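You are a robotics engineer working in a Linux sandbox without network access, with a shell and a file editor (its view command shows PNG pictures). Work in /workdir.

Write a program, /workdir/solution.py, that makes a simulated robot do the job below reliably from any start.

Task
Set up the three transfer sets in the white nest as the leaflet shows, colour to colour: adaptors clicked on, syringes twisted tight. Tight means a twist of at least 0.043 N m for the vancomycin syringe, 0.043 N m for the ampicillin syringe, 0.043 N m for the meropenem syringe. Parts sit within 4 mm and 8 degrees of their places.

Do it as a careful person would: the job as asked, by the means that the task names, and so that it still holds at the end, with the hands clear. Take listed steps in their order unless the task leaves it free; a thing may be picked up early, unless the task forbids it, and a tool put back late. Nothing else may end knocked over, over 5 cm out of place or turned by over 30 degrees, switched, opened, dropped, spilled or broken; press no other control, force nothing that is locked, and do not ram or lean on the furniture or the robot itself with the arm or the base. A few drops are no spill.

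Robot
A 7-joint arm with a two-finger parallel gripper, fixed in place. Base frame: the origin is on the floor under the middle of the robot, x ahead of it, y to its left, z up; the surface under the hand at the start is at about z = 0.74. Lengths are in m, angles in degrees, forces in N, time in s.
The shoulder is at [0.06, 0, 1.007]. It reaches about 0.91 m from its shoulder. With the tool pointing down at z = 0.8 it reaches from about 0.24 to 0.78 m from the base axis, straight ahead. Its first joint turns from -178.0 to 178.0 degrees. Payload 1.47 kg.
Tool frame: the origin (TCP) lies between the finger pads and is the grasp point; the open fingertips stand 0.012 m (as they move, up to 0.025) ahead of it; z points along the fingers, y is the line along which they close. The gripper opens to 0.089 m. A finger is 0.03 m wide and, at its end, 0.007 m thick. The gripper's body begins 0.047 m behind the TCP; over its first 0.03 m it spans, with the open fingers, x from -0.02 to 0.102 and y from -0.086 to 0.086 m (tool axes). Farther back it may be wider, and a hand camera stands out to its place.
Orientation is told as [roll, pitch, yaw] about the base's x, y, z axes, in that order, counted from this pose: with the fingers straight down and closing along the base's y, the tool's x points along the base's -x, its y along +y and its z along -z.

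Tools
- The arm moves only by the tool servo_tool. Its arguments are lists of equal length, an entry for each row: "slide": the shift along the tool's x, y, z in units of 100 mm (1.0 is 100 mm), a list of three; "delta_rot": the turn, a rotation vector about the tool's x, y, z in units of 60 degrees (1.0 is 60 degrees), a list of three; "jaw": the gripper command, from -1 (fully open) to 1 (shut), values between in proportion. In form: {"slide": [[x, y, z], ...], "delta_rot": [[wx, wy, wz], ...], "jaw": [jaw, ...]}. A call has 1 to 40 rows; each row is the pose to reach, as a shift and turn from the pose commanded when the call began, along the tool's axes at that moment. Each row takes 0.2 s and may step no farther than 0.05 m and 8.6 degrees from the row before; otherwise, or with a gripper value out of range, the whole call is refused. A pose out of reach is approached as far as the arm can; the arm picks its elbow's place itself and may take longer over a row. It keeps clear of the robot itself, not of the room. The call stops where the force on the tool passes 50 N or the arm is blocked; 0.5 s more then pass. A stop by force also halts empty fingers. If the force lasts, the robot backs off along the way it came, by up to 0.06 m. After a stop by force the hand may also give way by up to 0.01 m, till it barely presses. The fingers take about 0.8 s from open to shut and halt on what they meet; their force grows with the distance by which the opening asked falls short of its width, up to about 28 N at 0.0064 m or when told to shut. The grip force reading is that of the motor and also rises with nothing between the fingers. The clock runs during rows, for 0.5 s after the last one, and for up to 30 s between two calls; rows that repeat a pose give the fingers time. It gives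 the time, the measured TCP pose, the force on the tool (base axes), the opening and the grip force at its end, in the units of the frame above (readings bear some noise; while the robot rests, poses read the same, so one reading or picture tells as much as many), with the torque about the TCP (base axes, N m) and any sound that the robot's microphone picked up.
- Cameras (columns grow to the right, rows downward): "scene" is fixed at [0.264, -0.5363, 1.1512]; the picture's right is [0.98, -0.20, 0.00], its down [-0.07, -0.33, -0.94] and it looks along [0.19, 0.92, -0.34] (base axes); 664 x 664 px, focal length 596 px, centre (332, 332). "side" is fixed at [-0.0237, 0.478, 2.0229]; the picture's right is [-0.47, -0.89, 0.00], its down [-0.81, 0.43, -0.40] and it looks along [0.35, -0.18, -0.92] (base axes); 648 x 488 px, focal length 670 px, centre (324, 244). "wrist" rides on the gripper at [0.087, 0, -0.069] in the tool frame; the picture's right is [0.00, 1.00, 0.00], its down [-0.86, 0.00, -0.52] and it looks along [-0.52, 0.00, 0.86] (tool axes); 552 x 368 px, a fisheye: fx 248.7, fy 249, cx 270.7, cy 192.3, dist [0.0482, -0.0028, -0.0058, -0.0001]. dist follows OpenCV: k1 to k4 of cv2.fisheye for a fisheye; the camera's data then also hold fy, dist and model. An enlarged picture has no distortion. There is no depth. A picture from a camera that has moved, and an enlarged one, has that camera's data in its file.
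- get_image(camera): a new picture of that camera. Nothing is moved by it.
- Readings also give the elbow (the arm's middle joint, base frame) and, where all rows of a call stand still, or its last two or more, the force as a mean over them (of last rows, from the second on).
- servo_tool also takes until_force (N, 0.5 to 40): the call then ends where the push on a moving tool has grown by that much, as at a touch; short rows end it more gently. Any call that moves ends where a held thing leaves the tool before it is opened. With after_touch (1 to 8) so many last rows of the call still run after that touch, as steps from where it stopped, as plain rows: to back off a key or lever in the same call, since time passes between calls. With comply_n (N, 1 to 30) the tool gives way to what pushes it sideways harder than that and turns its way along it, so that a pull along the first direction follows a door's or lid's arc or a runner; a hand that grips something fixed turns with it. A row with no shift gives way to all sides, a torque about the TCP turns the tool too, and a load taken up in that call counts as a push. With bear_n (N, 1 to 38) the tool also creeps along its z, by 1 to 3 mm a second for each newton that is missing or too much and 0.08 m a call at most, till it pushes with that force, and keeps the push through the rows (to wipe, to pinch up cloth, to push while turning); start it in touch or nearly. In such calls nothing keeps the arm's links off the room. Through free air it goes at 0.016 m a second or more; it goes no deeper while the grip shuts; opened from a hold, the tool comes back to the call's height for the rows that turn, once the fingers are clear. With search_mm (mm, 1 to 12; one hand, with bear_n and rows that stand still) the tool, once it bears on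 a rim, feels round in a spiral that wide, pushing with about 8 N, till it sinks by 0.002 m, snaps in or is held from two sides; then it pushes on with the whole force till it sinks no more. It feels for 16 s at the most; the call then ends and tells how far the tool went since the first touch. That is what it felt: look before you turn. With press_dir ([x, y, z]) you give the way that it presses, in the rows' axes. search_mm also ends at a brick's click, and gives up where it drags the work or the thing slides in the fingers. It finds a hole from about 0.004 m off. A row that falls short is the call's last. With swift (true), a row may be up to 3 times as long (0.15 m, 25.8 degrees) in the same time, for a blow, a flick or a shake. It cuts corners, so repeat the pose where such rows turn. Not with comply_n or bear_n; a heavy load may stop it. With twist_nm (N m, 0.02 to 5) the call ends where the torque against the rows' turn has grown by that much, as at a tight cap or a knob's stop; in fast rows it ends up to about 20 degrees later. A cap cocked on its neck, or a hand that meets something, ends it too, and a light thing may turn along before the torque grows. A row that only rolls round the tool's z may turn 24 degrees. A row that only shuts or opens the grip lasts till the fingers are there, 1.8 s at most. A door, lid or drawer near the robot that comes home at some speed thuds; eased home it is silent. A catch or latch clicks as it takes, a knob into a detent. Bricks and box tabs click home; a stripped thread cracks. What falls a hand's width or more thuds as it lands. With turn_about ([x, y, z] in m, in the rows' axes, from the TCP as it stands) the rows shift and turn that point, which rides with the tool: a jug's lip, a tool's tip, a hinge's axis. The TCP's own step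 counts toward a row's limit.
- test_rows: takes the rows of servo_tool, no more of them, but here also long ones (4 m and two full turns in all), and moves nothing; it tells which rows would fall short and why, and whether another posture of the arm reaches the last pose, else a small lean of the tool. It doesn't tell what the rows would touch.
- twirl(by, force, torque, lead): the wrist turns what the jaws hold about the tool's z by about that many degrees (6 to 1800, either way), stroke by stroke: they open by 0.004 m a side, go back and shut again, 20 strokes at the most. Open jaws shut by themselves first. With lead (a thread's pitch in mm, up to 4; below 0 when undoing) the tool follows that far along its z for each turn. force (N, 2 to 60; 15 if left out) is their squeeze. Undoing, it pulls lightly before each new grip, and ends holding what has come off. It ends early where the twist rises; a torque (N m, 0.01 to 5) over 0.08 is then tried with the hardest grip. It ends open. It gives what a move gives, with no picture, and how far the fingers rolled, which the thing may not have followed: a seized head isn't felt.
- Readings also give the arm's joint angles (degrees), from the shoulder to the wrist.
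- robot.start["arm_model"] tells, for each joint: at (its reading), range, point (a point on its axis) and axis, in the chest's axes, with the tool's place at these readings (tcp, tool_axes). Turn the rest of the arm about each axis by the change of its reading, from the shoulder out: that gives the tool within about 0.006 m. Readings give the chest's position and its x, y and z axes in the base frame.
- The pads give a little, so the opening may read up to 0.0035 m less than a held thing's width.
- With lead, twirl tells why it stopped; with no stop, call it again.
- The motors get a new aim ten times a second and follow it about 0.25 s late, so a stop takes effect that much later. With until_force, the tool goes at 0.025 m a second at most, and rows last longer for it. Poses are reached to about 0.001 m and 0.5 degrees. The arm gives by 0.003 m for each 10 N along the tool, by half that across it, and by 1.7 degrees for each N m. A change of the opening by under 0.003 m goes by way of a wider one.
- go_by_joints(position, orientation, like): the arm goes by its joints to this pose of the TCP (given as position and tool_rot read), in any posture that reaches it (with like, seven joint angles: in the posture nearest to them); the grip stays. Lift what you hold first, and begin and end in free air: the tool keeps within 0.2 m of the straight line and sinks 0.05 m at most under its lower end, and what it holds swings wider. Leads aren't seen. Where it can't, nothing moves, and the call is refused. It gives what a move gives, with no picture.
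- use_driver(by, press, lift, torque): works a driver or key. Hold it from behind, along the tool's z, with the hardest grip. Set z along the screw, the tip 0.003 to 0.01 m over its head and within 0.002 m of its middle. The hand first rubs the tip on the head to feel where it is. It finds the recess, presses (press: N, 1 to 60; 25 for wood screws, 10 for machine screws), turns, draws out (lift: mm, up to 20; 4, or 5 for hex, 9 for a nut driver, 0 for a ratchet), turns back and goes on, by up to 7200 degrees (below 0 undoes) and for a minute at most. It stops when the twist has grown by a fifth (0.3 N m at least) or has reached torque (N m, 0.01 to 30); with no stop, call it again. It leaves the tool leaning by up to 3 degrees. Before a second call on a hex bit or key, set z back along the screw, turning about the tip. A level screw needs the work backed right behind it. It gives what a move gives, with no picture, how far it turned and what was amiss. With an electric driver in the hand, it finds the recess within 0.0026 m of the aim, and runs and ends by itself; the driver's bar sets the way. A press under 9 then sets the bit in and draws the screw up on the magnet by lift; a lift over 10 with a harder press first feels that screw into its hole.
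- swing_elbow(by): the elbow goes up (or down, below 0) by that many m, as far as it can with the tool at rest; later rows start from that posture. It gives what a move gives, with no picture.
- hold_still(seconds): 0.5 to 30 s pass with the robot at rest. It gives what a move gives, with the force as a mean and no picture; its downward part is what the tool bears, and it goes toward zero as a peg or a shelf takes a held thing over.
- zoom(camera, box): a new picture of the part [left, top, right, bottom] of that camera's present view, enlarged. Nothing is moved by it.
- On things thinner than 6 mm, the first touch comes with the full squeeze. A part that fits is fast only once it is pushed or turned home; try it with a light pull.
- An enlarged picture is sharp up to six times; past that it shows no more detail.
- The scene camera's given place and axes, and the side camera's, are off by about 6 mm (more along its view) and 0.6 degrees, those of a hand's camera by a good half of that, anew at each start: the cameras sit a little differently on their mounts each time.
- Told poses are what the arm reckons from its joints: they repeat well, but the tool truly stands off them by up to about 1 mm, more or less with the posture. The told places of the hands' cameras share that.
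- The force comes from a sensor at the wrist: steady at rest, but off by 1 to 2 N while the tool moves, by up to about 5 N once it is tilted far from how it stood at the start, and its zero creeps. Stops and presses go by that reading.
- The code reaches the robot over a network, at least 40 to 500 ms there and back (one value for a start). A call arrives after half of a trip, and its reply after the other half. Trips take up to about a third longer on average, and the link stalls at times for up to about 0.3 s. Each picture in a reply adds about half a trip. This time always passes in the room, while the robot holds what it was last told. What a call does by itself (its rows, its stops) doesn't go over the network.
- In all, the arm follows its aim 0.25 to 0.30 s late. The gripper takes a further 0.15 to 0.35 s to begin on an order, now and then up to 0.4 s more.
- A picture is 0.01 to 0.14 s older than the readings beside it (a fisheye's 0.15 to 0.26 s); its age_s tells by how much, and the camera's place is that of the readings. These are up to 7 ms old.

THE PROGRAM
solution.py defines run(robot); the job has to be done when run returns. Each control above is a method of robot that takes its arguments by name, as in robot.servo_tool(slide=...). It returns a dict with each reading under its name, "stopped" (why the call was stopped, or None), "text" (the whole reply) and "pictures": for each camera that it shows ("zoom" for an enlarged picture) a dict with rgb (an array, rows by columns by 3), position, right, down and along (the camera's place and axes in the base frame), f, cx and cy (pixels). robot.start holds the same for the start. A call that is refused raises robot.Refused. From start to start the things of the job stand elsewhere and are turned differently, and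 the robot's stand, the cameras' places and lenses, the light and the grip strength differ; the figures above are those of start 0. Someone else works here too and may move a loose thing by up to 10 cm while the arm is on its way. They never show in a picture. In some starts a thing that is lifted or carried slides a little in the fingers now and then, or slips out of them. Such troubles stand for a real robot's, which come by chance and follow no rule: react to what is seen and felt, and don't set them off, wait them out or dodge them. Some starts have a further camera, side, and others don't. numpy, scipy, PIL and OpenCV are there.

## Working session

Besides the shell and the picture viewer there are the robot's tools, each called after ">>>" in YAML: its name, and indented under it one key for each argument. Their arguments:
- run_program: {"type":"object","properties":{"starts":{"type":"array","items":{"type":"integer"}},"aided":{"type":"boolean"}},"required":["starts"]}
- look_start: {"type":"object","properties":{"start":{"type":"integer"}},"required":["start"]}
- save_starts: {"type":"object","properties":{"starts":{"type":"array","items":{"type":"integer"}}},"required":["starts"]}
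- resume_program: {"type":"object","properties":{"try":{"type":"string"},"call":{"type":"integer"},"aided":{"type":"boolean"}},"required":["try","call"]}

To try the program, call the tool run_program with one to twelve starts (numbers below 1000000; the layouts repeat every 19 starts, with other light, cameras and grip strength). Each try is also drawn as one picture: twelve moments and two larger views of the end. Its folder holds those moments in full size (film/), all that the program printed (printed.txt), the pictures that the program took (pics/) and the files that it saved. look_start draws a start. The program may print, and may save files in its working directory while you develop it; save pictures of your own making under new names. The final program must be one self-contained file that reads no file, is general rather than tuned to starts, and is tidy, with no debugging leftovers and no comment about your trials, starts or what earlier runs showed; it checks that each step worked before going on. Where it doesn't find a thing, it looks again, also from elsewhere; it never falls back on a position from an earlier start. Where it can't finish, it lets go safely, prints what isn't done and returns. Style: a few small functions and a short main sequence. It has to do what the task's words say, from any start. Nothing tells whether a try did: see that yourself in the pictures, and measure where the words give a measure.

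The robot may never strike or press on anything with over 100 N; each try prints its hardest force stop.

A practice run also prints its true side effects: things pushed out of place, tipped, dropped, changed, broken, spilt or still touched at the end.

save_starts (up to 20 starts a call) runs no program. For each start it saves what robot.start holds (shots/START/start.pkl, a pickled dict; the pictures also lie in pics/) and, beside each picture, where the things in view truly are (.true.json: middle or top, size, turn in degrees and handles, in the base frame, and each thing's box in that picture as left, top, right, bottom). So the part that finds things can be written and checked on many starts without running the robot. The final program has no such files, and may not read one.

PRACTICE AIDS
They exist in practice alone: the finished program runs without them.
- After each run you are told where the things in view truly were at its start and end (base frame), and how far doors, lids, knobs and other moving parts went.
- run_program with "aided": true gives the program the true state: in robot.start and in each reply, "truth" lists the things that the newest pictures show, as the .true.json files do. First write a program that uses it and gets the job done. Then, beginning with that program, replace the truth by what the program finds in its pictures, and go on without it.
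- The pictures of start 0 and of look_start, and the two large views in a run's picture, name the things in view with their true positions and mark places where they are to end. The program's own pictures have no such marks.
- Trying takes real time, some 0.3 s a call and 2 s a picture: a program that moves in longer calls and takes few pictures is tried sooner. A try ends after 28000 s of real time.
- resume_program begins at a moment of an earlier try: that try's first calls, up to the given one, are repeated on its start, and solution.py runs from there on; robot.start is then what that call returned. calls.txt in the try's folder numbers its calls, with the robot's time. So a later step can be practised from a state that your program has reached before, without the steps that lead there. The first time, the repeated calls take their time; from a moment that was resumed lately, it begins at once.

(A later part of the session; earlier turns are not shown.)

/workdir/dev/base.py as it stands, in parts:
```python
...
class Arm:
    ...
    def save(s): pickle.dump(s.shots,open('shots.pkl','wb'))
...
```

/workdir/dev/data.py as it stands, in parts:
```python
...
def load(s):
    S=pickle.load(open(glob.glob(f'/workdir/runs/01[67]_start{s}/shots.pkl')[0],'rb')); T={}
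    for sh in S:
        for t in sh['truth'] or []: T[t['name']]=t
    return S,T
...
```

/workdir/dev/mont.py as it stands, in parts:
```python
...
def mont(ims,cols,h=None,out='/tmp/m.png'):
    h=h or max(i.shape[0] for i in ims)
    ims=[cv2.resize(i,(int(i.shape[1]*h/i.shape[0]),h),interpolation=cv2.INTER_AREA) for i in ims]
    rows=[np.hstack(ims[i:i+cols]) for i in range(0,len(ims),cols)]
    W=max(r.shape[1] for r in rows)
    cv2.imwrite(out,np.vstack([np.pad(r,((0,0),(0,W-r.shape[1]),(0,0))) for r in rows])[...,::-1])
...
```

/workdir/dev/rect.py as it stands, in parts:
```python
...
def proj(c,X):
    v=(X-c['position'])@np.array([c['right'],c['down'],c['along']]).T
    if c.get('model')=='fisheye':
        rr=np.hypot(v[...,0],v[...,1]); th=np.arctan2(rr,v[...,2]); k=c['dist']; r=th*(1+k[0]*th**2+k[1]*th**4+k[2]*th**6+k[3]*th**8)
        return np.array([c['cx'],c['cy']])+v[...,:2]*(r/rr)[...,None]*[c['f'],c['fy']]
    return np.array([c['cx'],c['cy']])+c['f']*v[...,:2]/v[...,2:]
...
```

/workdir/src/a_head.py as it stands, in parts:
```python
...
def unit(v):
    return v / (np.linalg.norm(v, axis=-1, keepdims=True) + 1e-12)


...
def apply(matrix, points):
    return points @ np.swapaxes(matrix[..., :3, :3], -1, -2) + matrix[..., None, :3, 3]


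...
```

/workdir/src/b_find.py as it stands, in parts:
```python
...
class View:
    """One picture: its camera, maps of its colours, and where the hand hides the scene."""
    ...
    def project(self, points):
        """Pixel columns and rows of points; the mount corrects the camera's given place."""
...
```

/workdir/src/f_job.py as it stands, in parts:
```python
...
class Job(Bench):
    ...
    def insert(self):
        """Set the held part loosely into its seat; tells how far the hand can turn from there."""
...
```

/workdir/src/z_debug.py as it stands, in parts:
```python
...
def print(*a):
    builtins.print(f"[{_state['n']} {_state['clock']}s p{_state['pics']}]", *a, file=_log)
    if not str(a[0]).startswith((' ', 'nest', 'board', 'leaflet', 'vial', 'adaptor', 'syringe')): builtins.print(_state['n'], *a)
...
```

```bash
cd /workdir; cat runs/018_start2/log.txt | cut -c1-220
```

```text
[3 2.2s p1] nest 0.81
[3 2.2s p1] board 0.56
[34 36.5s p11] board 0.78
[34 36.5s p11] leaflet 0.83
[34 36.5s p11] nest 0.66
[34 36.5s p11] syringe 0 0.68 754
[34 36.5s p11] vial 0 0.53 697
[34 36.5s p11] adaptor 0 0.25 426
[34 36.5s p11] syringe 1 0.79 4911
[34 36.5s p11] adaptor 1 0.68 4814
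[34 36.5s p11] vial 1 0.59 4652
[34 36.5s p11] syringe 2 0.72 1138
[34 36.5s p11] adaptor 2 0.65 963
[34 36.5s p11] vial 2 0.62 817
[44 59.1s p14]    nest share 0.9848073
[44 59.1s p14] syringe 0 0.7 740
[44 59.1s p14] vial 0 0.57 678
[44 59.1s p14] adaptor 0 0.24 391
[44 59.1s p14] syringe 1 0.81 4817
[44 59.1s p14] adaptor 1 0.76 4694
[44 59.1s p14] vial 1 0.66 4525
[44 59.1s p14] syringe 2 0.73 1149
[44 59.1s p14] adaptor 2 0.72 972
[44 59.1s p14] vial 2 0.68 820
[44 59.1s p14]   SURVEY mount [ 0.0041  0.0023  0.0026  0.0006 -0.0011 -0.0019] nest [ 0.5581 -0.3123] -119.36 [0.559, -0.311, 0.755] -119.0 
   s0 err [ 0.8 -0.9  1.1] lean 2.9/0 yaw 34
   v0 err [ -6.1 -12.6   2.2] lean 24.1/0
   s1 err [-0.5 -0.  -0.9] lean 1.7/0 yaw 42
   a1 err [0.7 0.6 0.4] lean 7.5/0
   v1 err [ 0.2 -0.8  0.5] lean 0.2/0
   s2 err [-0.6 -0.9  0.7] lean 0.9/0 yaw 47
   a2 err [-1.5 -1.4 -2.4] lean 10.4/0
   v2 err [0.3 0.6 0.2] lean 3.8/0
[51 79.3s p16]    borne vial 2 0.7 0.78
[51 79.3s p16]   INSPECT v2 err [-0.2 -1.3  0.7] lean 0.4/0
[51 79.3s p16]    grasp ('vial', 2) 0.022887930423507365 (np.float64(0.0), 0.042)
[55 85.7s p17]    borne vial 2 0.84 0.78
[59 93.1s p17]   TAKEN v2 err [ -1.2  -0.3 -50.3] lean 0.3/0 w 0.0411 held [-0.      0.      0.0565] 180.0
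[62 96.8s p18]    in hand 0.7826371 [-0.0003 -0.0005  0.0001]
[62 96.8s p18]   HOLD v2 err [-0.9 -0.9  0.1] lean 0.1/0 q [-38.   31.4  -1.3  92.4   0.8  56.1   5.5]
[65 103.3s p18]      * servo_tool stopped in row 11: the force on the tool changed by as much as was asked; the commanded pose now lies on the row's line, as far along as the tool got None [0.1, 0.0, 0.9] 
[65 103.3s p18]    touch gap 0.0003805922751590751
[69 107.5s p19]    confirm ('vial', 2) [-0.2 -0.6  0. ] 0.3907787506580867
[69 107.5s p19]    borne vial 2 0.64 0.77
[69 107.5s p19]   CONFIRM v2 err [-1.4 -1.2  0.5] lean 0.4/0
[76 119.7s p21]    borne vial 0 0.82 0.84
[76 119.7s p21]   INSPECT v0 err [-0.2 -0.4  0.7] lean 0.7/0
[76 119.7s p21]    grasp ('vial', 0) 0.04334165208048152 (np.float64(0.0), 0.042)
[80 126.7s p22]    borne vial 0 0.76 0.69
[84 134.2s p22]   TAKEN v0 err [ -0.2   0.4 -50.2] lean 0.6/0 w 0.0417 held [-0.0002  0.      0.056 ] 180.0
[89 141.2s p23]    in hand 0.682945 [-0.0002 -0.0006 -0.0004]
[89 141.2s p23]   HOLD v0 err [-1.3 -1.   0.2] lean 0.3/1 q [-24.1  30.2  -0.9  94.3   0.6  55.4   4.8]
[93 148.2s p23]      * servo_tool stopped in row 11: the force on the tool changed by as much as was asked; the commanded pose now lies on the row's line, as far along as the tool got None [0.6, -0.1, 0.3] 
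[93 148.2s p23]    touch gap 0.0002728667683425945
[97 152.3s p24]    confirm ('vial', 0) [-0.1 -0.5  0.5] 0.33040239344454436
[97 152.3s p24]    borne vial 0 0.76 0.76
[97 152.3s p24]   CONFIRM v0 err [-0.9 -1.5  1. ] lean 0.3/0
[106 166.4s p26]    borne vial 1 0.8 0.73
[106 166.4s p26]   INSPECT v1 err [-0.5 -1.5  1. ] lean 0.4/0
[106 166.4s p26]    grasp ('vial', 1) 0.5934643634353571 (np.float64(14.999999999999972), 0.042)
[112 177.6s p27]    borne vial 1 0.88 0.79
[116 186.2s p27]   TAKEN v1 err [  0.5  -0.6 -50. ] lean 0.6/0 w 0.042 held [0.0114 0.     0.0544] 164.8
[121 194.9s p28]    in hand 0.7500569 [ 0.0004  0.0005 -0.0002]
[121 194.9s p28]   HOLD v1 err [-0.6 -0.4  0.5] lean 0.4/0 q [-36.6  37.7  -0.2  81.3  13.2  70.6  47.8]
[123 199.5s p28]      * servo_tool stopped in row 11: the force on the tool changed by as much as was asked; the commanded pose now lies on the row's line, as far along as the tool got None [-0.3, 0.2, 0.6] 
[123 199.5s p28]    touch gap 0.0003666921786360522
[127 203.7s p29]    confirm ('vial', 1) [-0.2  0.   0.1] 0.04002965629987824
[127 203.7s p29]    borne vial 1 0.74 0.86
[127 203.7s p29]   CONFIRM v1 err [-0.9 -0.3  0.6] lean 0.0/0
[134 215.9s p31]    borne adaptor 2 0.83 0.94
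[134 215.9s p31]   INSPECT a2 err [-0.  -0.9  0.2] lean 0.3/0
[134 215.9s p31]    grasp ('adaptor', 2) 0.02270570405213255 (np.float64(0.0), 0.015)
[138 223.2s p32]    borne adaptor 2 0.77 0.91
[142 231.0s p32]   TAKEN a2 err [  1.   -1.9 -50.9] lean 0.6/0 w 0.0147 held [-0.0007  0.      0.0422] 180.0
[146 236.0s p33]    in hand 0.7989816 [-0.0003 -0.0004 -0.0028]
[146 236.0s p33]   HOLD a2 err [-0.7 -0.2 -1.2] lean 0.4/1 q [-38.   29.2  -1.2  89.1   0.5  61.7   5.7]
[150 242.7s p33]      * servo_tool stopped in row 6: the force on the tool changed by as much as was asked; the commanded pose now lies on the row's line, as far along as the tool got None [0.3, 0.4, -0.6] 
[150 242.7s p33]    touch gap -0.0008572976651434194
[151 245.8s p33]      * servo_tool None snap [-4.7, 4.3, 21.4] 
[151 245.8s p33]    click snap -0.001467278087715962
[160 256.0s p34]    confirm ('adaptor', 2) [ 0.3  0.2 -0.4] 1.0803583556213363
[160 256.0s p34]    borne adaptor 2 0.8 0.66
[160 256.0s p34]   CONFIRM a2 err [-1.1 -1.2 -0.9] lean 1.1/8
[167 268.1s p36]    borne adaptor 1 0.82 0.94
[167 268.1s p36]   INSPECT a1 err [-0.2 -1.   0.4] lean 0.8/0
[167 268.1s p36]    grasp ('adaptor', 1) 0.3572834692133921 (np.float64(0.0), 0.015)
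[171 275.1s p37]    borne adaptor 1 0.52 0.84
[175 281.9s p37]   TAKEN a1 err [ -0.2  -0.1 -50.8] lean 0.5/0 w 0.0147 held [0.0004 0.     0.0427] 179.8
[178 285.4s p38]    in hand 0.7242921 [-0.0004 -0.0004 -0.0009]
[178 285.4s p38]   HOLD a1 err [-0.8 -0.5 -0.9] lean 0.6/0 q [-31.4  27.4  -0.5  91.7   0.1  61.1  -2.1]
[181 291.0s p38]      * servo_tool stopped in row 6: the force on the tool changed by as much as was asked; the commanded pose now lies on the row's line, as far along as the tool got None [0.3, 0.3, 0.0] 
[181 291.0s p38]    touch gap -0.0007584141322896087
[182 294.1s p38]      * servo_tool None snap [-6.4, 3.9, 21.3] 
[182 294.1s p38]    click snap -0.0015523012428723115
[189 302.0s p39]    confirm ('adaptor', 1) [-0.5 -0.   0.5] 1.2260388686808747
[189 302.0s p39]    borne adaptor 1 0.41 0.88
[189 302.0s p39]   CONFIRM a1 err [-0.1 -1.5  1. ] lean 1.2/2
[189 302.0s p39] Looking again: the blue adaptor was not found.
[190 302.0s p40] nest 0.78
[190 302.0s p40] board 0.65
[221 333.9s p50] board 0.87
[221 333.9s p50] leaflet 0.83
[221 333.9s p50] nest 0.64
[221 333.9s p50] syringe 0 0.72 383
[221 333.9s p50] adaptor 0 0.61 333
[221 333.9s p50] syringe 1 0.8 4777
[221 333.9s p50] syringe 2 0.8 1016
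[221 333.9s p50]   SURVEY mount [ 0.0041  0.0023  0.0026  0.0006 -0.0011 -0.0019] nest [ 0.5581 -0.3123] -119.36 [0.559, -0.311, 0.755] -119.0 
   v0 err [-0.9 -1.5  1. ] lean 0.3/0
   v2 err [ 0.6 -2.2  0.5] lean 0.4/0
   v1 err [ 0.1 -1.3  0.6] lean 0.0/0
   a1 err [-0.1 -1.5  1. ] lean 1.2/2
   a2 err [-1.1 -1.2 -0.9] lean 1.1/8
   s0 err [ 0.9 -0.4  0.7] lean 2.7/0 yaw 34
   a0 err [-1.8 -1.3 -1.8] lean 2.8/0
   s1 err [ 0.1 -0.8 -0.2] lean 1.2/0 yaw 42
   s2 err [ 0.2 -0.2  0.3] lean 2.8/0 yaw 47
[228 348.2s p52]    borne adaptor 0 0.76 0.89
[228 348.2s p52]   INSPECT a0 err [ 0.1 -0.9  0.5] lean 0.3/0
[228 348.2s p52]    grasp ('adaptor', 0) 0.01406570380834166 (np.float64(0.0), 0.015)
[232 355.7s p53]    borne adaptor 0 0.72 0.86
[236 362.8s p53]   TAKEN a0 err [ -0.8   0.1 -50.7] lean 0.6/0 w 0.0147 held [-0.0001  0.      0.0428] 180.0
[239 366.9s p54]    in hand 0.8231103 [-0.0006 -0.0001 -0.0009]
[239 366.9s p54]   HOLD a0 err [-1.4 -0.7 -0.7] lean 0.5/1 q [-24.3  27.6  -0.7  91.6   0.6  60.8   4.9]
[243 373.6s p54]      * servo_tool stopped in row 6: the force on the tool changed by as much as was asked; the commanded pose now lies on the row's line, as far along as the tool got None [0.0, 0.4, 0.3] 
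[243 373.6s p54]    touch gap -0.0008295621350482563
[244 376.7s p54]      * servo_tool None snap [-6.3, 3.5, 21.6] 
[244 376.7s p54]    click snap -0.0008265949441684795
[252 385.9s p55]    confirm ('adaptor', 0) [-0.2 -0.1  0.8] 1.129363129991914
[252 385.9s p55]    borne adaptor 0 0.77 0.77
[252 385.9s p55]   CONFIRM a0 err [ 0.1 -0.6  0.3] lean 1.1/4
[259 398.9s p57]    borne syringe 1 0.74 0.66
[259 398.9s p57]   INSPECT s1 err [-0.1 -0.5 -0.8] lean 0.3/0 yaw 0
[259 398.9s p57]    grasp ('syringe', 1) -0.8027829464775968 (np.float64(0.0), 0.021)
[263 404.1s p58]    borne syringe 1 0.6 0.63
[267 411.1s p58]   TAKEN s1 err [ -0.1  -0.4 -51.1] lean 0.2/0 yaw 0 w 0.0207 held [0.0006 0.     0.0971] 179.7
[272 417.5s p59]    in hand 0.8091875 [0.0009 0.0001 0.0001]
[272 417.5s p59]   HOLD s1 err [-0.7 -1.4 -1.8] lean 0.4/0 yaw -0 q [-30.1  24.1  -2.4  83.2   0.7  72.8 -32.3]
[274 421.1s p59]      * servo_tool stopped in row 6: the force on the tool changed by as much as was asked; the commanded pose now lies on the row's line, as far along as the tool got None [0.5, -0.3, 1.1] 
[274 421.1s p59]    touch gap -0.000308792515200218
[275 427.4s p59]    stroke 180 6 twist 0.00011819018576921803 0.0 [0.7 0.1 5.9] None [ 0.5649 -0.3157  0.844 ]
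[286 446.4s p61]    borne syringe 1 0.69 0.63
[286 446.4s p61]   INSPECT s1 err [-1.1 -0.7 -1. ] lean 0.5/0 yaw 0
[292 463.9s p61]    stroke 180 15 twist 0.02370703179387613 0.02 [-3.4  1.9 14.2] None [ 0.5637 -0.3159  0.8414]
[304 489.0s p61]    stroke 180 15 twist 0.0978574417140686 0.09999999999999999 [-2.8  2.  15.9] None [ 0.5645 -0.3162  0.8419]
[311 496.6s p62]    confirm ('syringe', 1) [ 0.4 -0.1  1.9] 0.7590137714207735
[311 496.6s p62]    borne syringe 1 0.41 0.55
[311 496.6s p62]   CONFIRM s1 err [-1.7 -0.7  1.9] lean 0.8/0 yaw -0
[319 513.3s p64]    borne syringe 2 0.82 0.71
[319 513.3s p64]   INSPECT s2 err [-0.3 -1.2 -0.9] lean 0.1/0 yaw 0
[319 513.3s p64]    grasp ('syringe', 2) -0.8571582179946822 (np.float64(0.0), 0.021)
[323 519.5s p65]    borne syringe 2 0.48 0.58
[327 526.7s p65]   TAKEN s2 err [  0.7  -0.1 -51.8] lean 0.1/0 yaw 0 w 0.0207 held [-0.0006  0.      0.0966] 180.0
[332 532.6s p66]    in hand 0.7199795 [0.0008 0.0002 0.0023]
[332 532.6s p66]   HOLD s2 err [-1.2 -1.3 -0.9] lean 0.7/0 yaw -0 q [-39.4  26.4   0.3  79.9  -0.3  73.9 -53.7]
[334 536.1s p66]      * servo_tool stopped in row 5: the force on the tool changed by as much as was asked; the commanded pose now lies on the row's line, as far along as the tool got None [-0.2, -0.1, 0.4] 
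[334 536.1s p66]    touch gap 0.0011096263192792444
[335 542.4s p66]    stroke 180 6 twist 0.008611144358501579 0.01 [-1.2  1.   6.3] None [ 0.5284 -0.3804  0.8453]
[345 560.2s p68]    borne syringe 2 0.76 0.63
[345 560.2s p68]   INSPECT s2 err [-1.  -1.5 -1. ] lean 0.5/0 yaw -0
[351 578.6s p68]    stroke 135 15 twist 0.00035837278314064806 0.0 [-1.3  1.2 16.6] None [ 0.5292 -0.3823  0.8403]
[362 598.5s p68]    stroke 90 15 twist 0.009193996150175146 0.01 [-2.4  3.3 15.8] None [ 0.5272 -0.381   0.8423]
[373 618.9s p68]    stroke 90 15 twist 0.0117166825844253 0.01 [-2.2  1.2 13.4] None [ 0.5275 -0.3836  0.8417]
[385 640.0s p68]    stroke 90 15 twist 0.08737161979677054 0.09000000000000001 [-2.8  3.  14.8] None [ 0.5277 -0.381   0.8424]
[393 650.4s p69]    confirm ('syringe', 2) [0.1 0.2 2.4] 0.7626109220512609
[393 650.4s p69]    borne syringe 2 0.27 0.71
[393 650.4s p69]   CONFIRM s2 err [ 0.4 -2.3  2.4] lean 0.8/0 yaw 30
[401 663.5s p71]    borne syringe 0 0.7 0.69
[401 663.5s p71]   INSPECT s0 err [-0.3 -1.4 -0.8] lean 0.2/0 yaw 0
[401 663.5s p71]    grasp ('syringe', 0) -0.8548393659582026 (np.float64(0.0), 0.021)
[405 669.1s p72]    borne syringe 0 0.43 0.58
[409 676.2s p72]   TAKEN s0 err [ -0.2  -1.2 -51.1] lean 0.1/0 yaw 1 w 0.0207 held [-0.0003  0.      0.0971] 179.8
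[413 681.0s p73]    in hand 0.83465916 [ 0.0005  0.0003 -0.0003]
[413 681.0s p73]   HOLD s0 err [-0.8 -1.2 -1.3] lean 0.4/0 yaw 1 q [-25.1  24.1   0.3  83.4  -0.2  72.2 -39.6]
[416 685.8s p73]    touch gap -0.003144128367038146
[417 692.1s p73]    stroke 180 6 twist 0.010319353879032081 0.01 [-0.5  0.3  5.2] None [ 0.6015 -0.2499  0.8411]
[429 712.6s p75]    borne syringe 0 0.79 0.66
[429 712.6s p75]   INSPECT s0 err [-0.8 -0.7 -1. ] lean 0.5/0 yaw 0
[435 729.9s p75]    stroke 180 15 twist 0.008995062701595991 0.009999999999999998 [-3.4  1.9 15.7] None [ 0.6011 -0.2508  0.8412]
[447 754.7s p75]    stroke 180 15 twist 0.09713704443816312 0.1 [-4.1  2.9 16.1] None [ 0.6005 -0.2511  0.8419]
[453 761.3s p76]    confirm ('syringe', 0) [0.  0.2 3.6] 1.410229480177314
[453 761.3s p76]    borne syringe 0 0.44 0.46
[453 761.3s p76] Looking again: the blue syringe is not home.
[454 761.3s p77] nest 0.76
[454 761.3s p77] board 0.84
[485 794.4s p87] board 0.87
[485 794.4s p87] leaflet 0.83
[485 794.4s p87] nest 0.7
[485 794.4s p87]   SURVEY mount [ 0.0041  0.0023  0.0026  0.0006 -0.0011 -0.0019] nest [ 0.5581 -0.3123] -119.36 [0.559, -0.311, 0.755] -119.0 
   v1 err [-0.9 -1.3  0.6] lean 0.0/0
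   a0 err [-0.9 -1.6  1.3] lean 1.1/1
   s2 err [ 0.4 -2.3  2.4] lean 0.8/0 yaw 30
   a1 err [-1.1 -1.5  1. ] lean 1.2/0
   a2 err [-0.1 -2.2  0.1] lean 1.1/0
   s1 err [-1.7 -0.7  1.9] lean 0.8/0 yaw -0
   v0 err [-0.9 -1.5  1. ] lean 0.3/0
   v2 err [-0.4 -2.2  0.5] lean 0.4/0
   s0 err [-1.7 -1.8 -0.9] lean 0.2/1 yaw -0
[492 809.1s p89]    borne syringe 0 0.82 0.65
[492 809.1s p89]   INSPECT s0 err [-0.7 -1.6 -1.4] lean 0.4/1 yaw -0
[498 826.5s p89]    stroke 180 15 twist 0.11719668117456054 0.12000000000000001 [-3.7  1.7 15.7] None [ 0.6009 -0.2509  0.8424]
[505 834.2s p90]    confirm ('syringe', 0) [0.2 0.  1.5] 1.0449428089836008
[505 834.2s p90]    borne syringe 0 0.43 0.48
[505 834.2s p90]   CONFIRM s0 err [-2.  -1.   1.5] lean 1.0/1 yaw -16
[506 838.1s p90] All three sets are fitted and tight.
[506 838.1s p90] real 1033 cpu 44
```

```bash
cd /workdir; head -90 runs/018_start5/log.txt | cut -c1-200; du -sh runs/018*; df -h /workdir | tail -1
```

```text
[3 2.1s p1] nest 0.9
[3 2.1s p1] board 0.71
[34 32.0s p11] board 0.85
[34 32.0s p11] leaflet 0.83
[34 32.0s p11] nest 0.5
[34 32.0s p11] syringe 0 0.61 286
[34 32.0s p11] adaptor 0 0.59 224
[34 32.0s p11] vial 0 0.23 106
[34 32.0s p11] adaptor 1 0.8 1749
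[34 32.0s p11] vial 1 0.61 1612
[34 32.0s p11] syringe 1 0.51 1281
[34 32.0s p11] adaptor 2 0.79 1063
[34 32.0s p11] syringe 2 0.71 923
[34 32.0s p11] vial 2 0.56 810
[44 52.7s p14]    nest share 0.9479118
[44 52.7s p14] adaptor 0 0.65 320
[44 52.7s p14] syringe 0 0.64 195
[44 52.7s p14] vial 0 0.22 119
[44 52.7s p14] adaptor 1 0.84 1874
[44 52.7s p14] vial 1 0.66 1725
[44 52.7s p14] syringe 1 0.49 1401
[44 52.7s p14] adaptor 2 0.82 1050
[44 52.7s p14] syringe 2 0.75 897
[44 52.7s p14] vial 2 0.58 788
[44 52.7s p14]   SURVEY mount [ 0.0035 -0.0027 -0.0027 -0.0005 -0.0018 -0.0034] nest [0.57   0.0765] -95.44 [0.569, 0.077, 0.755] -96.0 
   a0 err [-0.3 -1.9 -1.8] lean 5.7/0
   s0 err [0.9 0.7 1.6] lean 1.2/0 yaw 71
   a1 err [ 0.2 -0.6  0.9] lean 1.6/0
   v1 err [-1.7 -1.   1. ] lean 3.3/0
   s1 err [-18.6 209.7  -3.6] lean 6.7/0 yaw -40
   a2 err [1.1 0.1 1.9] lean 3.2/0
   s2 err [ 0.4 -1.5  0.5] lean 0.3/0 yaw 35
   v2 err [ 4.9 -5.6  0.6] lean 13.6/0
[51 71.3s p16]    borne vial 2 0.8 0.78
[51 71.3s p16]   INSPECT v2 err [1.5 0.  0.9] lean 0.5/0
[51 71.3s p16]    grasp ('vial', 2) 0.03243983754676099 (np.float64(0.0), 0.042)
[55 76.7s p17]    borne vial 2 0.76 0.72
[59 83.7s p17]   TAKEN v2 err [  0.3   0.1 -49.2] lean 0.3/0 w 0.0416 held [0.0005 0.     0.056 ] 179.8
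[63 87.9s p18]    in hand 0.725505 [ 0.0004  0.0004 -0.0008]
[63 87.9s p18]   HOLD v2 err [ 0.2 -1.  -0.2] lean 0.2/0 q [  0.5  15.3  -0.3 116.7   0.   48.4   0.2]
[65 92.1s p18]      * servo_tool stopped in row 11: the force on the tool changed by as much as was asked; the commanded pose now lies on the row's line, as far along as the tool got None [-0.3, 0.1, 
[65 92.1s p18]    touch gap -0.00020152042743237786
[69 96.0s p19]    confirm ('vial', 2) [0.4 0.3 0.2] 0.4000073528258764
[69 96.0s p19]    borne vial 2 0.56 0.7
[69 96.0s p19]   CONFIRM v2 err [ 0.4 -0.5  0.7] lean 0.4/0
[76 106.9s p21]    borne vial 1 0.79 0.83
[76 106.9s p21]   INSPECT v1 err [ 0.9 -0.2  1. ] lean 0.5/0
[76 106.9s p21]    grasp ('vial', 1) 2.37139591741799 (np.float64(45.0), 0.042)
[81 113.0s p22]    borne vial 1 0.82 0.67
[85 120.2s p22]   TAKEN v1 err [  0.8  -0.  -49.9] lean 0.5/0 w 0.0412 held [0.031  0.     0.0427] 135.0
[91 127.2s p23]    in hand 0.73089516 [ 0.0028  0.0003 -0.0088]
[91 127.2s p23]   HOLD v1 err [ 1.  -3.9  0.5] lean 0.4/1 q [ 25.8  32.1  -0.3  98.  -40.6  77.  -45.5]
[93 129.9s p23]      * servo_tool stopped in row 4: the force on the tool changed by as much as was asked; the commanded pose now lies on the row's line, as far along as the tool got None [1.3, 0.5, -
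[93 129.9s p23]    touch gap 0.020833659762981793
[94 134.8s p23]      * servo_tool stopped in row 3: it sank and bears again, or is held from two sides; the commanded pose is now the measured one None [0.8, 0.2, -0.8] 
[94 134.8s p23]    search gap 0.0009301246672767105
[98 138.7s p24]    confirm ('vial', 1) [ 0.1 -0.2  0.3] 0.02759488066720787
[98 138.7s p24]    borne vial 1 0.8 0.77
[98 138.7s p24]   CONFIRM v1 err [ 1.  -1.4  0.8] lean 0.0/0
[98 138.7s p24] Looking again: the blue vial was not found.
[99 138.7s p25] nest 0.57
[99 138.7s p25] board 0.72
[130 166.3s p35] board 0.87
[130 166.3s p35] leaflet 0.8
[130 166.3s p35] nest 0.48
[130 166.3s p35] adaptor 0 0.65 237
[130 166.3s p35] syringe 0 0.63 143
[130 166.3s p35] vial 0 0.15 62
[130 166.3s p35] adaptor 1 0.85 1916
[130 166.3s p35] syringe 1 0.53 1767
[130 166.3s p35] adaptor 2 0.81 820
[130 166.3s p35] syringe 2 0.72 681
[130 166.3s p35]   SURVEY mount [ 0.0035 -0.0027 -0.0027 -0.0005 -0.0018 -0.0034] nest [0.57   0.0765] -95.44 [0.569, 0.077, 0.755] -96.0 
   v1 err [ 1.  -1.4  0.8] lean 0.0/0
   v2 err [ 0.4 -0.5  0.7] lean 0.4/0
   a0 err [ 0.9 -1.6 -1.4] lean 9.0/0
   s0 err [0.3 0.2 1. ] lean 2.2/0 yaw 71
   a1 err [0.8 0.1 0.7] lean 4.7/0
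   s1 err [ 257.6 -131.8    4.9] lean 8.1/0 yaw -40
   a2 err [ 2.  -0.2  0.5] lean 6.1/0
   s2 err [-0.4 -0.7  0.3] lean 1.1/0 yaw 35
[130 166.3s p35] Looking again: the blue vial was not found.
[131 166.3s p36] nest 0.59
[131 166.3s p36] board 0.74
[161 196.3s p46] board 0.85
[161 196.3s p46] leaflet 0.82
[161 196.3s p46] nest 0.54
[161 196.3s p46] adaptor 0 0.69 248
[161 196.3s p46] syringe 0 0.64 109
[161 196.3s p46] vial 0 0.21 54
71M	runs/018_start2
70M	runs/018_start5
/dev/vda        252G  2.3G   79G   3% /
```

```bash
cd /workdir; cat dev/lib.py dev/mont.py dev/rect.py; cat > dev/pk.py <<'E'
import pickle, cv2, glob, numpy as np
def shots(run):
    out=[]
    with open(glob.glob(f'/workdir/runs/{run}/shots.pk')[0],'rb') as f:
        while True:
            try: s=pickle.load(f)
            except EOFError: break
            s['pic']['rgb']=cv2.imdecode(s['pic']['rgb'],1); out.append(s)
    return out
E
python3 - <<'E'
import sys; sys.path.insert(0,'dev')
from pk import *
S=shots('018_start2')
for i in (33,34,39,55,62,76): print(i,S[i]['n'],S[i]['stack'][-3:],S[i]['pic']['rgb'].shape)
from PIL import Image
ims=[Image.fromarray(S[i]['pic']['rgb']) for i in (32,33,38,54,61,75)]
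W=Image.new('RGB',(1500,1000))
for k,im in enumerate(ims):
    im.thumbnail((500,500)); W.paste(im,(k%3*500,k//3*500))
W.save('/tmp/m.png')
print([t for t in S[33]['truth'] if 'red vial ad' in t['name'] or 'meropenem vial' in t['name']])
E
```

```text
import glob,re,time
src=''.join(open(f).read() for f in sorted(glob.glob('/workdir/src/[a-y]_*.py')))
exec(compile(src,'src','exec'))
def toolpose(sh):
    M=np.eye(4); M[:3,:3]=sh['R']; M[:3,3]=sh['p']; return M
import sys,pickle,cv2,numpy as np
def mont(ims,cols,h=None,out='/tmp/m.png'):
    h=h or max(i.shape[0] for i in ims)
    ims=[cv2.resize(i,(int(i.shape[1]*h/i.shape[0]),h),interpolation=cv2.INTER_AREA) for i in ims]
    rows=[np.hstack(ims[i:i+cols]) for i in range(0,len(ims),cols)]
    W=max(r.shape[1] for r in rows)
    cv2.imwrite(out,np.vstack([np.pad(r,((0,0),(0,W-r.shape[1]),(0,0))) for r in rows])[...,::-1])
if __name__=='__main__':
    S=pickle.load(open(sys.argv[1]+'/shots.pkl','rb'))
    if len(sys.argv)==2:
        for i,s in enumerate(S): print(i,s['cam'],s['tag'],s['pic']['rgb'].shape,s['pic']['f'],s['p'],s['w'])
    else: mont([S[int(i)]['pic']['rgb'] for i in sys.argv[2].split(',')],int(sys.argv[3]),int(sys.argv[4]) if len(sys.argv)>4 else None)
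import pickle,cv2,numpy as np
from mont import mont
def proj(c,X):
    v=(X-c['position'])@np.array([c['right'],c['down'],c['along']]).T
    if c.get('model')=='fisheye':
        rr=np.hypot(v[...,0],v[...,1]); th=np.arctan2(rr,v[...,2]); k=c['dist']; r=th*(1+k[0]*th**2+k[1]*th**4+k[2]*th**6+k[3]*th**8)
        return np.array([c['cx'],c['cy']])+v[...,:2]*(r/rr)[...,None]*[c['f'],c['fy']]
    return np.array([c['cx'],c['cy']])+c['f']*v[...,:2]/v[...,2:]
def plane(c,O,U,V,ur,vr,s=8,g=5):
    u=np.arange(ur[0]*s,ur[1]*s)/s; v=np.arange(vr[1]*s,vr[0]*s,-1)/s
    X=np.array(O)+(u[None,:,None]*np.array(U)+v[:,None,None]*np.array(V))/1000
    p=proj(c,X).astype(np.float32)-0.5
    im=cv2.remap(c['rgb'],p[...,0],p[...,1],cv2.INTER_CUBIC); o=im.copy()
    for a in range(ur[0],ur[1]):
        if a%g==0: cv2.line(o,((a-ur[0])*s,0),((a-ur[0])*s,9999),(255,255,0),1)
        if a%(2*g)==0: cv2.putText(im,str(a),((a-ur[0])*s+2,12),0,0.4,(255,255,0)); cv2.putText(o,str(a),((a-ur[0])*s+2,12),0,0.4,(255,255,0))
    for a in range(vr[0],vr[1]):
        if a%g==0: cv2.line(o,(0,(vr[1]-a)*s),(9999,(vr[1]-a)*s),(255,255,0),1)
        if a%(2*g)==0: cv2.putText(im,str(a),(2,(vr[1]-a)*s-2),0,0.4,(255,255,0)); cv2.putText(o,str(a),(2,(vr[1]-a)*s-2),0,0.4,(255,255,0))
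    return cv2.addWeighted(im,0.75,o,0.25,0)
def side(c,O,ur,vr,**k):
    d=np.array(O)-c['position']; U=np.cross(d,[0,0,1.]); U/=np.linalg.norm(U)
    print('elev',np.degrees(np.arctan2(-d[2],np.hypot(*d[:2]))))
    return plane(c,O,U,[0,0,1],ur,vr,**k)
if __name__=='__main__':
    S=pickle.load(open('../runs/004_start0/shots.pkl','rb'))
    for i in (1,17,18): print({k:v for k,v in S[i]['pic'].items() if k!='rgb'},S[i]['box'])
    print({k:v for k,v in S[16]['pic'].items() if k!='rgb'})
    mont([side(S[13]['pic'],[0.429,0.159,0.74],(-30,45),(-25,100),s=7),side(S[14]['pic'],[0.333,0.262,0.74],(-25,35),(-25,100),s=7),side(S[15]['pic'],[0.464,0.314,0.746],(-25,35),(-15,125),s=6)],3)
33 160 ['g', 'view_of', 'close_up'] (552, 552, 3)
34 164 ['g', 'view_of', 'close_up'] (552, 552, 3)
39 190 ['g', 'survey', 'work_bearings'] (664, 664, 3)
55 256 ['g', 'view_of', 'close_up'] (552, 552, 3)
62 316 ['g', 'view_of', 'close_up'] (552, 552, 3)
76 454 ['g', 'survey', 'work_bearings'] (664, 664, 3)
[{'name': 'open meropenem vial', 'centre': [0.526, -0.379, 0.787], 'size': [0.042, 0.042, 0.073], 'yaw': 147.0, 'tilt': 0, 'foot_top_z': [0.751, 0.824]}, {'name': 'red vial adaptor', 'centre': [0.528, -0.38, 0.833], 'size': [0.029, 0.029, 0.037], 'yaw': -146.0, 'tilt': 8, 'foot_top_z': [0.812, 0.854]}]
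```

View /tmp/m.png

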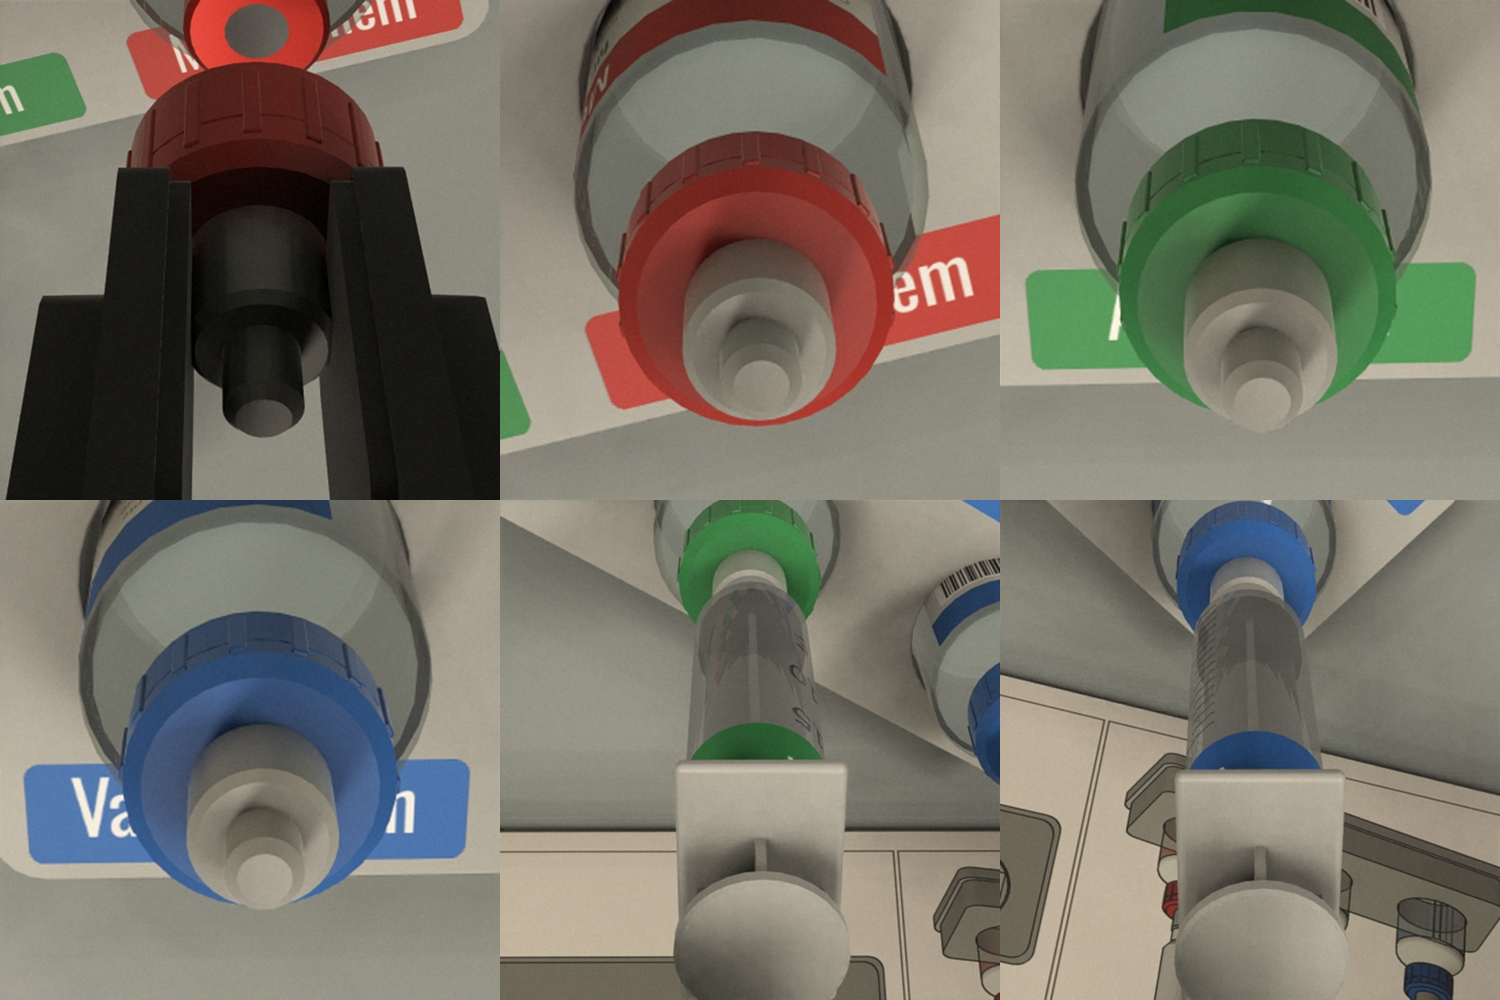

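View /workdir/runs/018_start2/film.png

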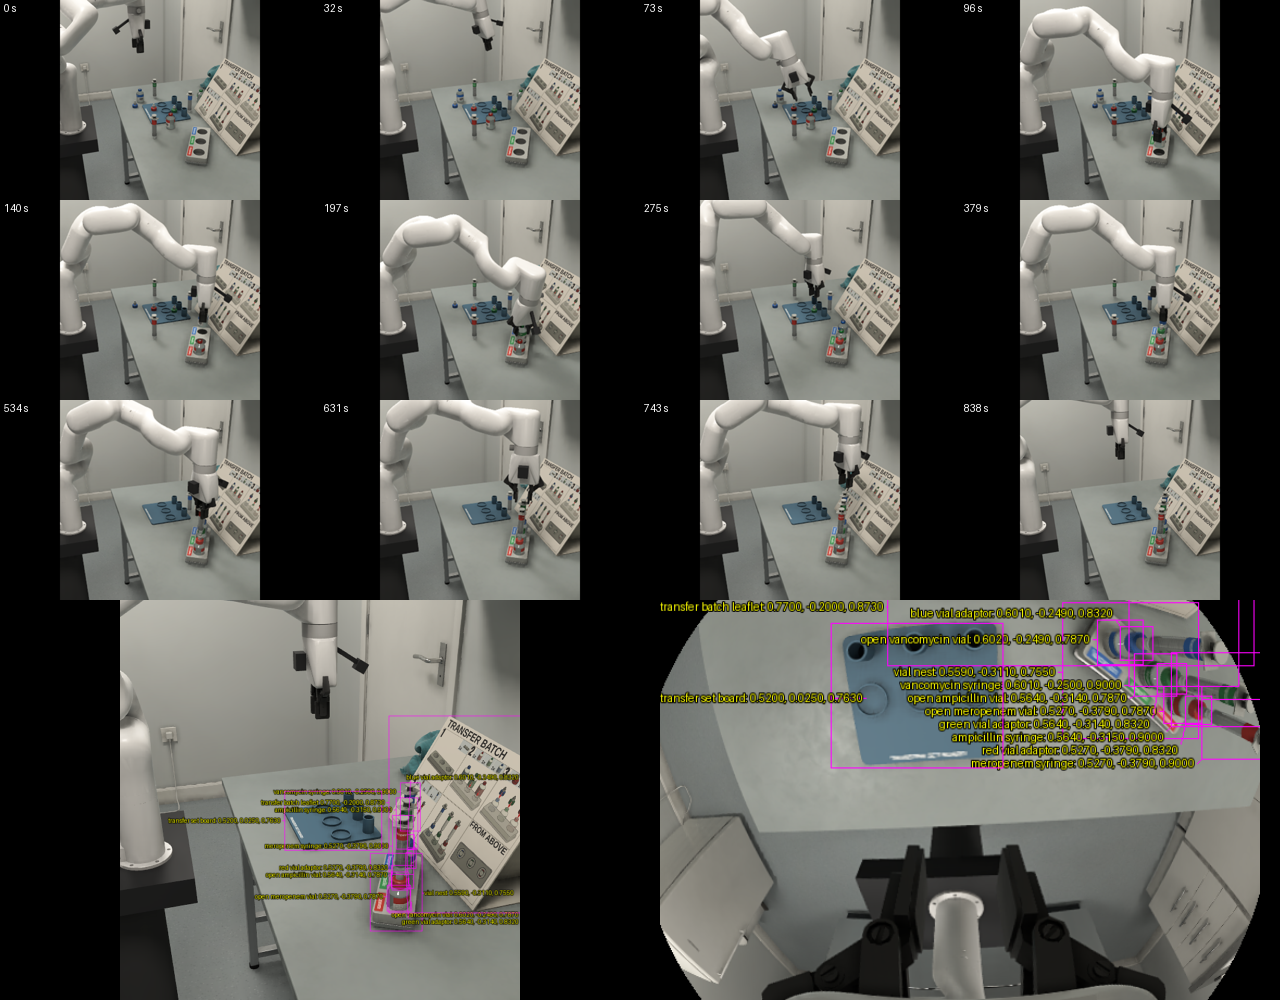

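```bash
cd /workdir; python3 - <<'E'
import sys; sys.path.insert(0,'dev')
import pickle,glob
for f in sorted(glob.glob('runs/00[1-4]*/shots.pkl')):
    S=pickle.load(open(f,'rb')); print(f,[(i,s['cam'],s['tag']) for i,s in enumerate(S)][:24])
E
ls pics runs/001*/pics | head -30
```

```text
runs/004_start0/shots.pkl [(0, 'wrist', ''), (1, 'wrist', 'nest'), (2, 'wrist', ''), (3, 'wrist', 'nest'), (4, 'scene', 'grip-1.0'), (5, 'wrist', ''), (6, 'scene', 'grip-0.3'), (7, 'wrist', ''), (8, 'scene', 'grip0.3'), (9, 'wrist', ''), (10, 'scene', 'grip1.0'), (11, 'wrist', ''), (12, 'scene', 'grip side'), (13, 'scene', 'vial'), (14, 'scene', 'adaptor'), (15, 'scene', 'syringe'), (16, 'wrist', ''), (17, 'wrist', 'adaptor'), (18, 'wrist', 'syringe'), (19, 'wrist', 'vial')]
pics:ls: cannot access 'runs/001*/pics': No such file or directory
```

```bash
cd /workdir; ls runs | tr '\n' ' '; ls runs/00[1-3]*/pics runs/00[1-3]*; python3 - <<'E'
import sys; sys.path.insert(0,'dev')
from pk import *
from rect import *
from lib import *
S=shots('018_start5')
L=S[20]['fixtures']['leaflet']
ims=[]
for i in range(1,11):
    c=S[i]['pic']
    O=apply(L,np.array([[0,-0.0965,0]]))[0]; U=L[:3,0]; V=L[:3,:3]@unit(np.array([0,0.505,1]))
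    u=np.arange(-215,215,0.7); v=np.arange(300,0,-0.7)
    X=O+(u[None,:,None]*U+v[:,None,None]*V)/1000
    p=proj(c,X).astype(np.float32)-0.5
    ims.append(cv2.remap(c['rgb'],p[...,0],p[...,1],cv2.INTER_CUBIC))
mont([ims[1],ims[2]],2)
E
```

```text
002_start0 004_start0 005_start0 006_start0 007_start0 008_start2 009_start2 010_start2 011_start2 012_start2 013_start2 014_start2 015_start29 015_start36 015_start7 016_start0 016_start1 016_start2 016_start3 016_start4 016_start5 016_start6 016_start7 016_start8 016_start9 017_start10 017_start11 017_start12 017_start13 017_start14 017_start15 017_start16 017_start17 017_start18 018_start2 018_start5 runs/002_start0:
calls.txt
film
film.png
pics
printed.txt
solution.py

runs/002_start0/pics:
000_scene.json
000_scene.png
000_side.json
000_side.png
000_wrist.json
000_wrist.png
001_zoom.json
001_zoom.png
002_zoom.json
002_zoom.png
003_zoom.json
003_zoom.png
004_zoom.json
004_zoom.png
005_zoom.json
005_zoom.png
006_zoom.json
006_zoom.png
007_zoom.json
007_zoom.png
```

```bash
cd /workdir; python3 - <<'E'
import sys; sys.path.insert(0,'dev')
from mont import *
ims=[cv2.imread(f'runs/002_start0/pics/00{i}_zoom.png')[...,::-1] for i in range(1,8)]
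print([i.shape for i in ims])
mont(ims[:3],3,560)
E
```

```text
[(488, 648, 3), (664, 664, 3), (552, 552, 3), (664, 664, 3), (664, 664, 3), (664, 664, 3), (664, 664, 3)]
```

View /tmp/m.png

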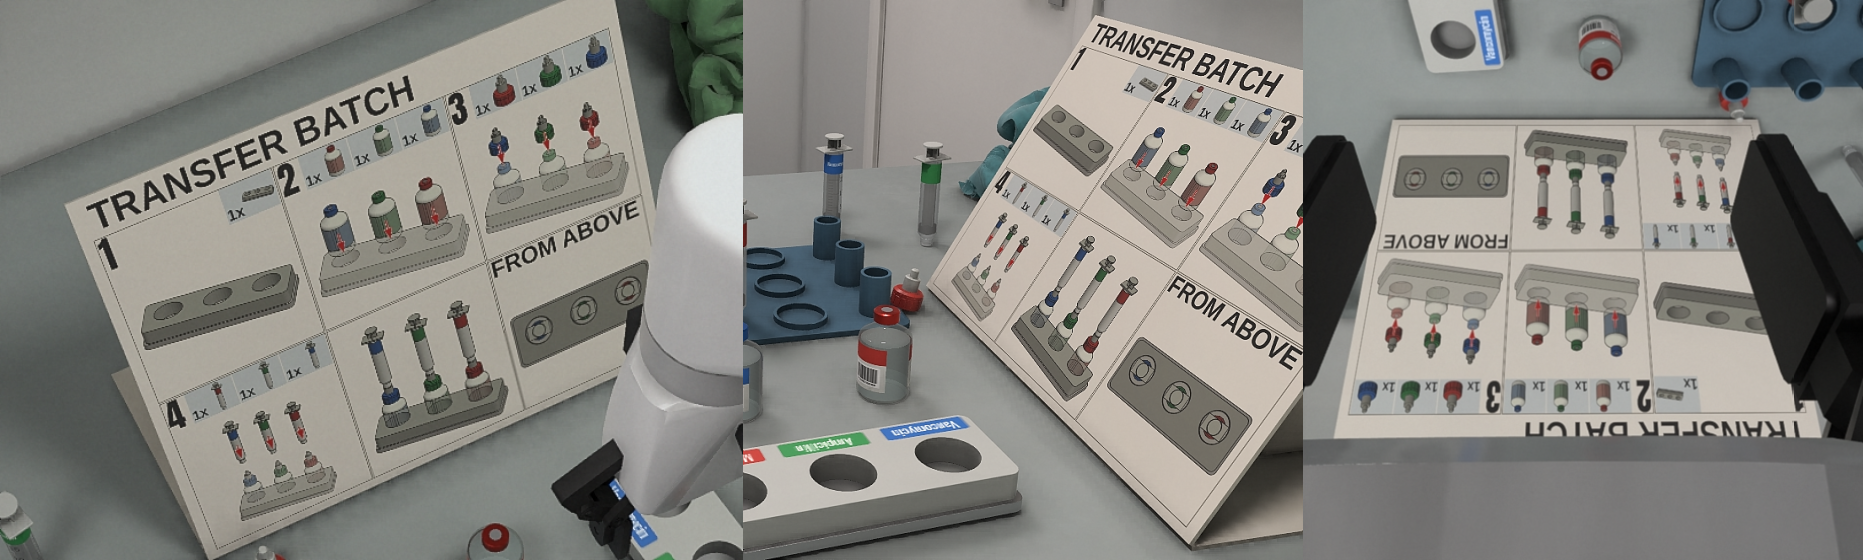

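```bash
cd /workdir; python3 - <<'E'
import sys; sys.path.insert(0,'dev')
from mont import *
ims=[cv2.imread(f'runs/002_start0/pics/00{i}_zoom.png')[...,::-1] for i in range(1,8)]
mont([cv2.resize(ims[1][380:620,430:664],None,fx=3,fy=3,interpolation=cv2.INTER_CUBIC),cv2.resize(ims[2][130:240,80:220],None,fx=6,fy=6,interpolation=cv2.INTER_CUBIC)],2,600)
E
```

```text
(no output)
```

View /tmp/m.png

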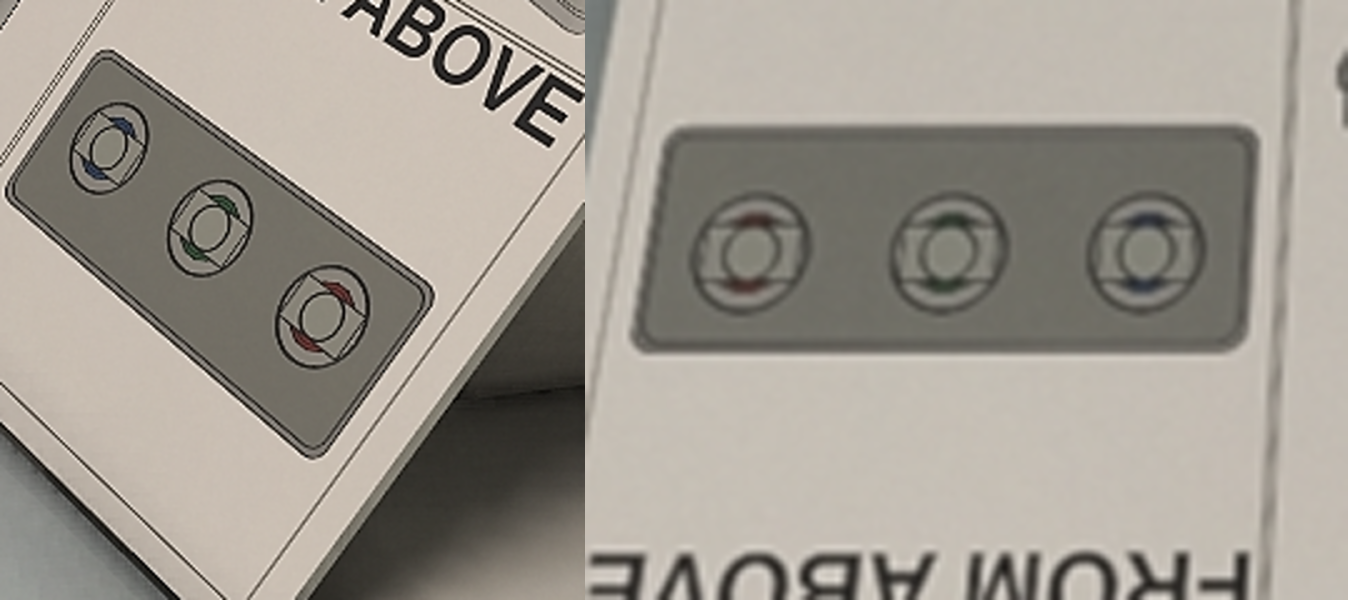

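```bash
cd /workdir; cat > dev/sv.py <<'E'
import sys; sys.path.insert(0,'/workdir/dev')
from pk import *
from lib import *
from mont import mont
def key(n):
    c=0 if 'vanco' in n or 'blue' in n else 1 if 'ampi' in n or 'green' in n else 2 if 'mero' in n or 'red' in n else None
    if c is None: return None
    return ('adaptor' if 'adaptor' in n else 'syringe' if 'syringe' in n else 'vial',c)
def survey(run,k=0):
    S=shots(run); idx=[i for i,s in enumerate(S) if 'overview' in s['stack']]
    groups=[]
    for i in idx:
        if groups and groups[-1][-1]==i-1: groups[-1].append(i)
        else: groups.append([i])
    g=groups[k]; nxt=[s for s in S[g[-1]+1:] if 'measure_nest' not in s['stack']]
    ref=nxt[0] if nxt else S[-1]
    T={}
    for s in S[g[0]-1:g[-1]+1]:
        for t in s['truth'] or []: T[key(t['name']) or t['name']]=t
    views=[View(S[i]['pic'],ref['white'],ref['mount'],S[i]['tool'],S[i]['w']) for i in g]
    return views,T,ref,[S[i] for i in g]
def crops(views,p,half=0.06,size=130):
    out=[];m=[]
    for v in views:
        c=v.project(np.array([p],float))[0]; r=half*v.camera['f']/np.linalg.norm(v.eye-p)
        M=np.array([[2*r/size,0,c[0]-r],[0,2*r/size,c[1]-r]])
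        f=lambda im:cv2.warpAffine(im,M,(size,size),flags=cv2.INTER_LINEAR|cv2.WARP_INVERSE_MAP)
        out.append(f(np.clip(v.rgb*150,0,255).astype(np.uint8))); m.append(f(np.ascontiguousarray(v.maps[...,[2,1,0]])))
    return out,m
E
python3 - <<'E'
import sys; sys.path.insert(0,'dev')
from sv import *
ims=[]
V,T,ref,_=survey('018_start5')
for k in [('vial',0),('syringe',1)]:
    a,b=crops(V,T[k]['centre']); ims+=a+b
V,T,ref,_=survey('018_start2')
for k in [('adaptor',0),('vial',0)]:
    a,b=crops(V,T[k]['centre']); ims+=a+b
mont(ims,10)
E
```

```text
(no output)
```

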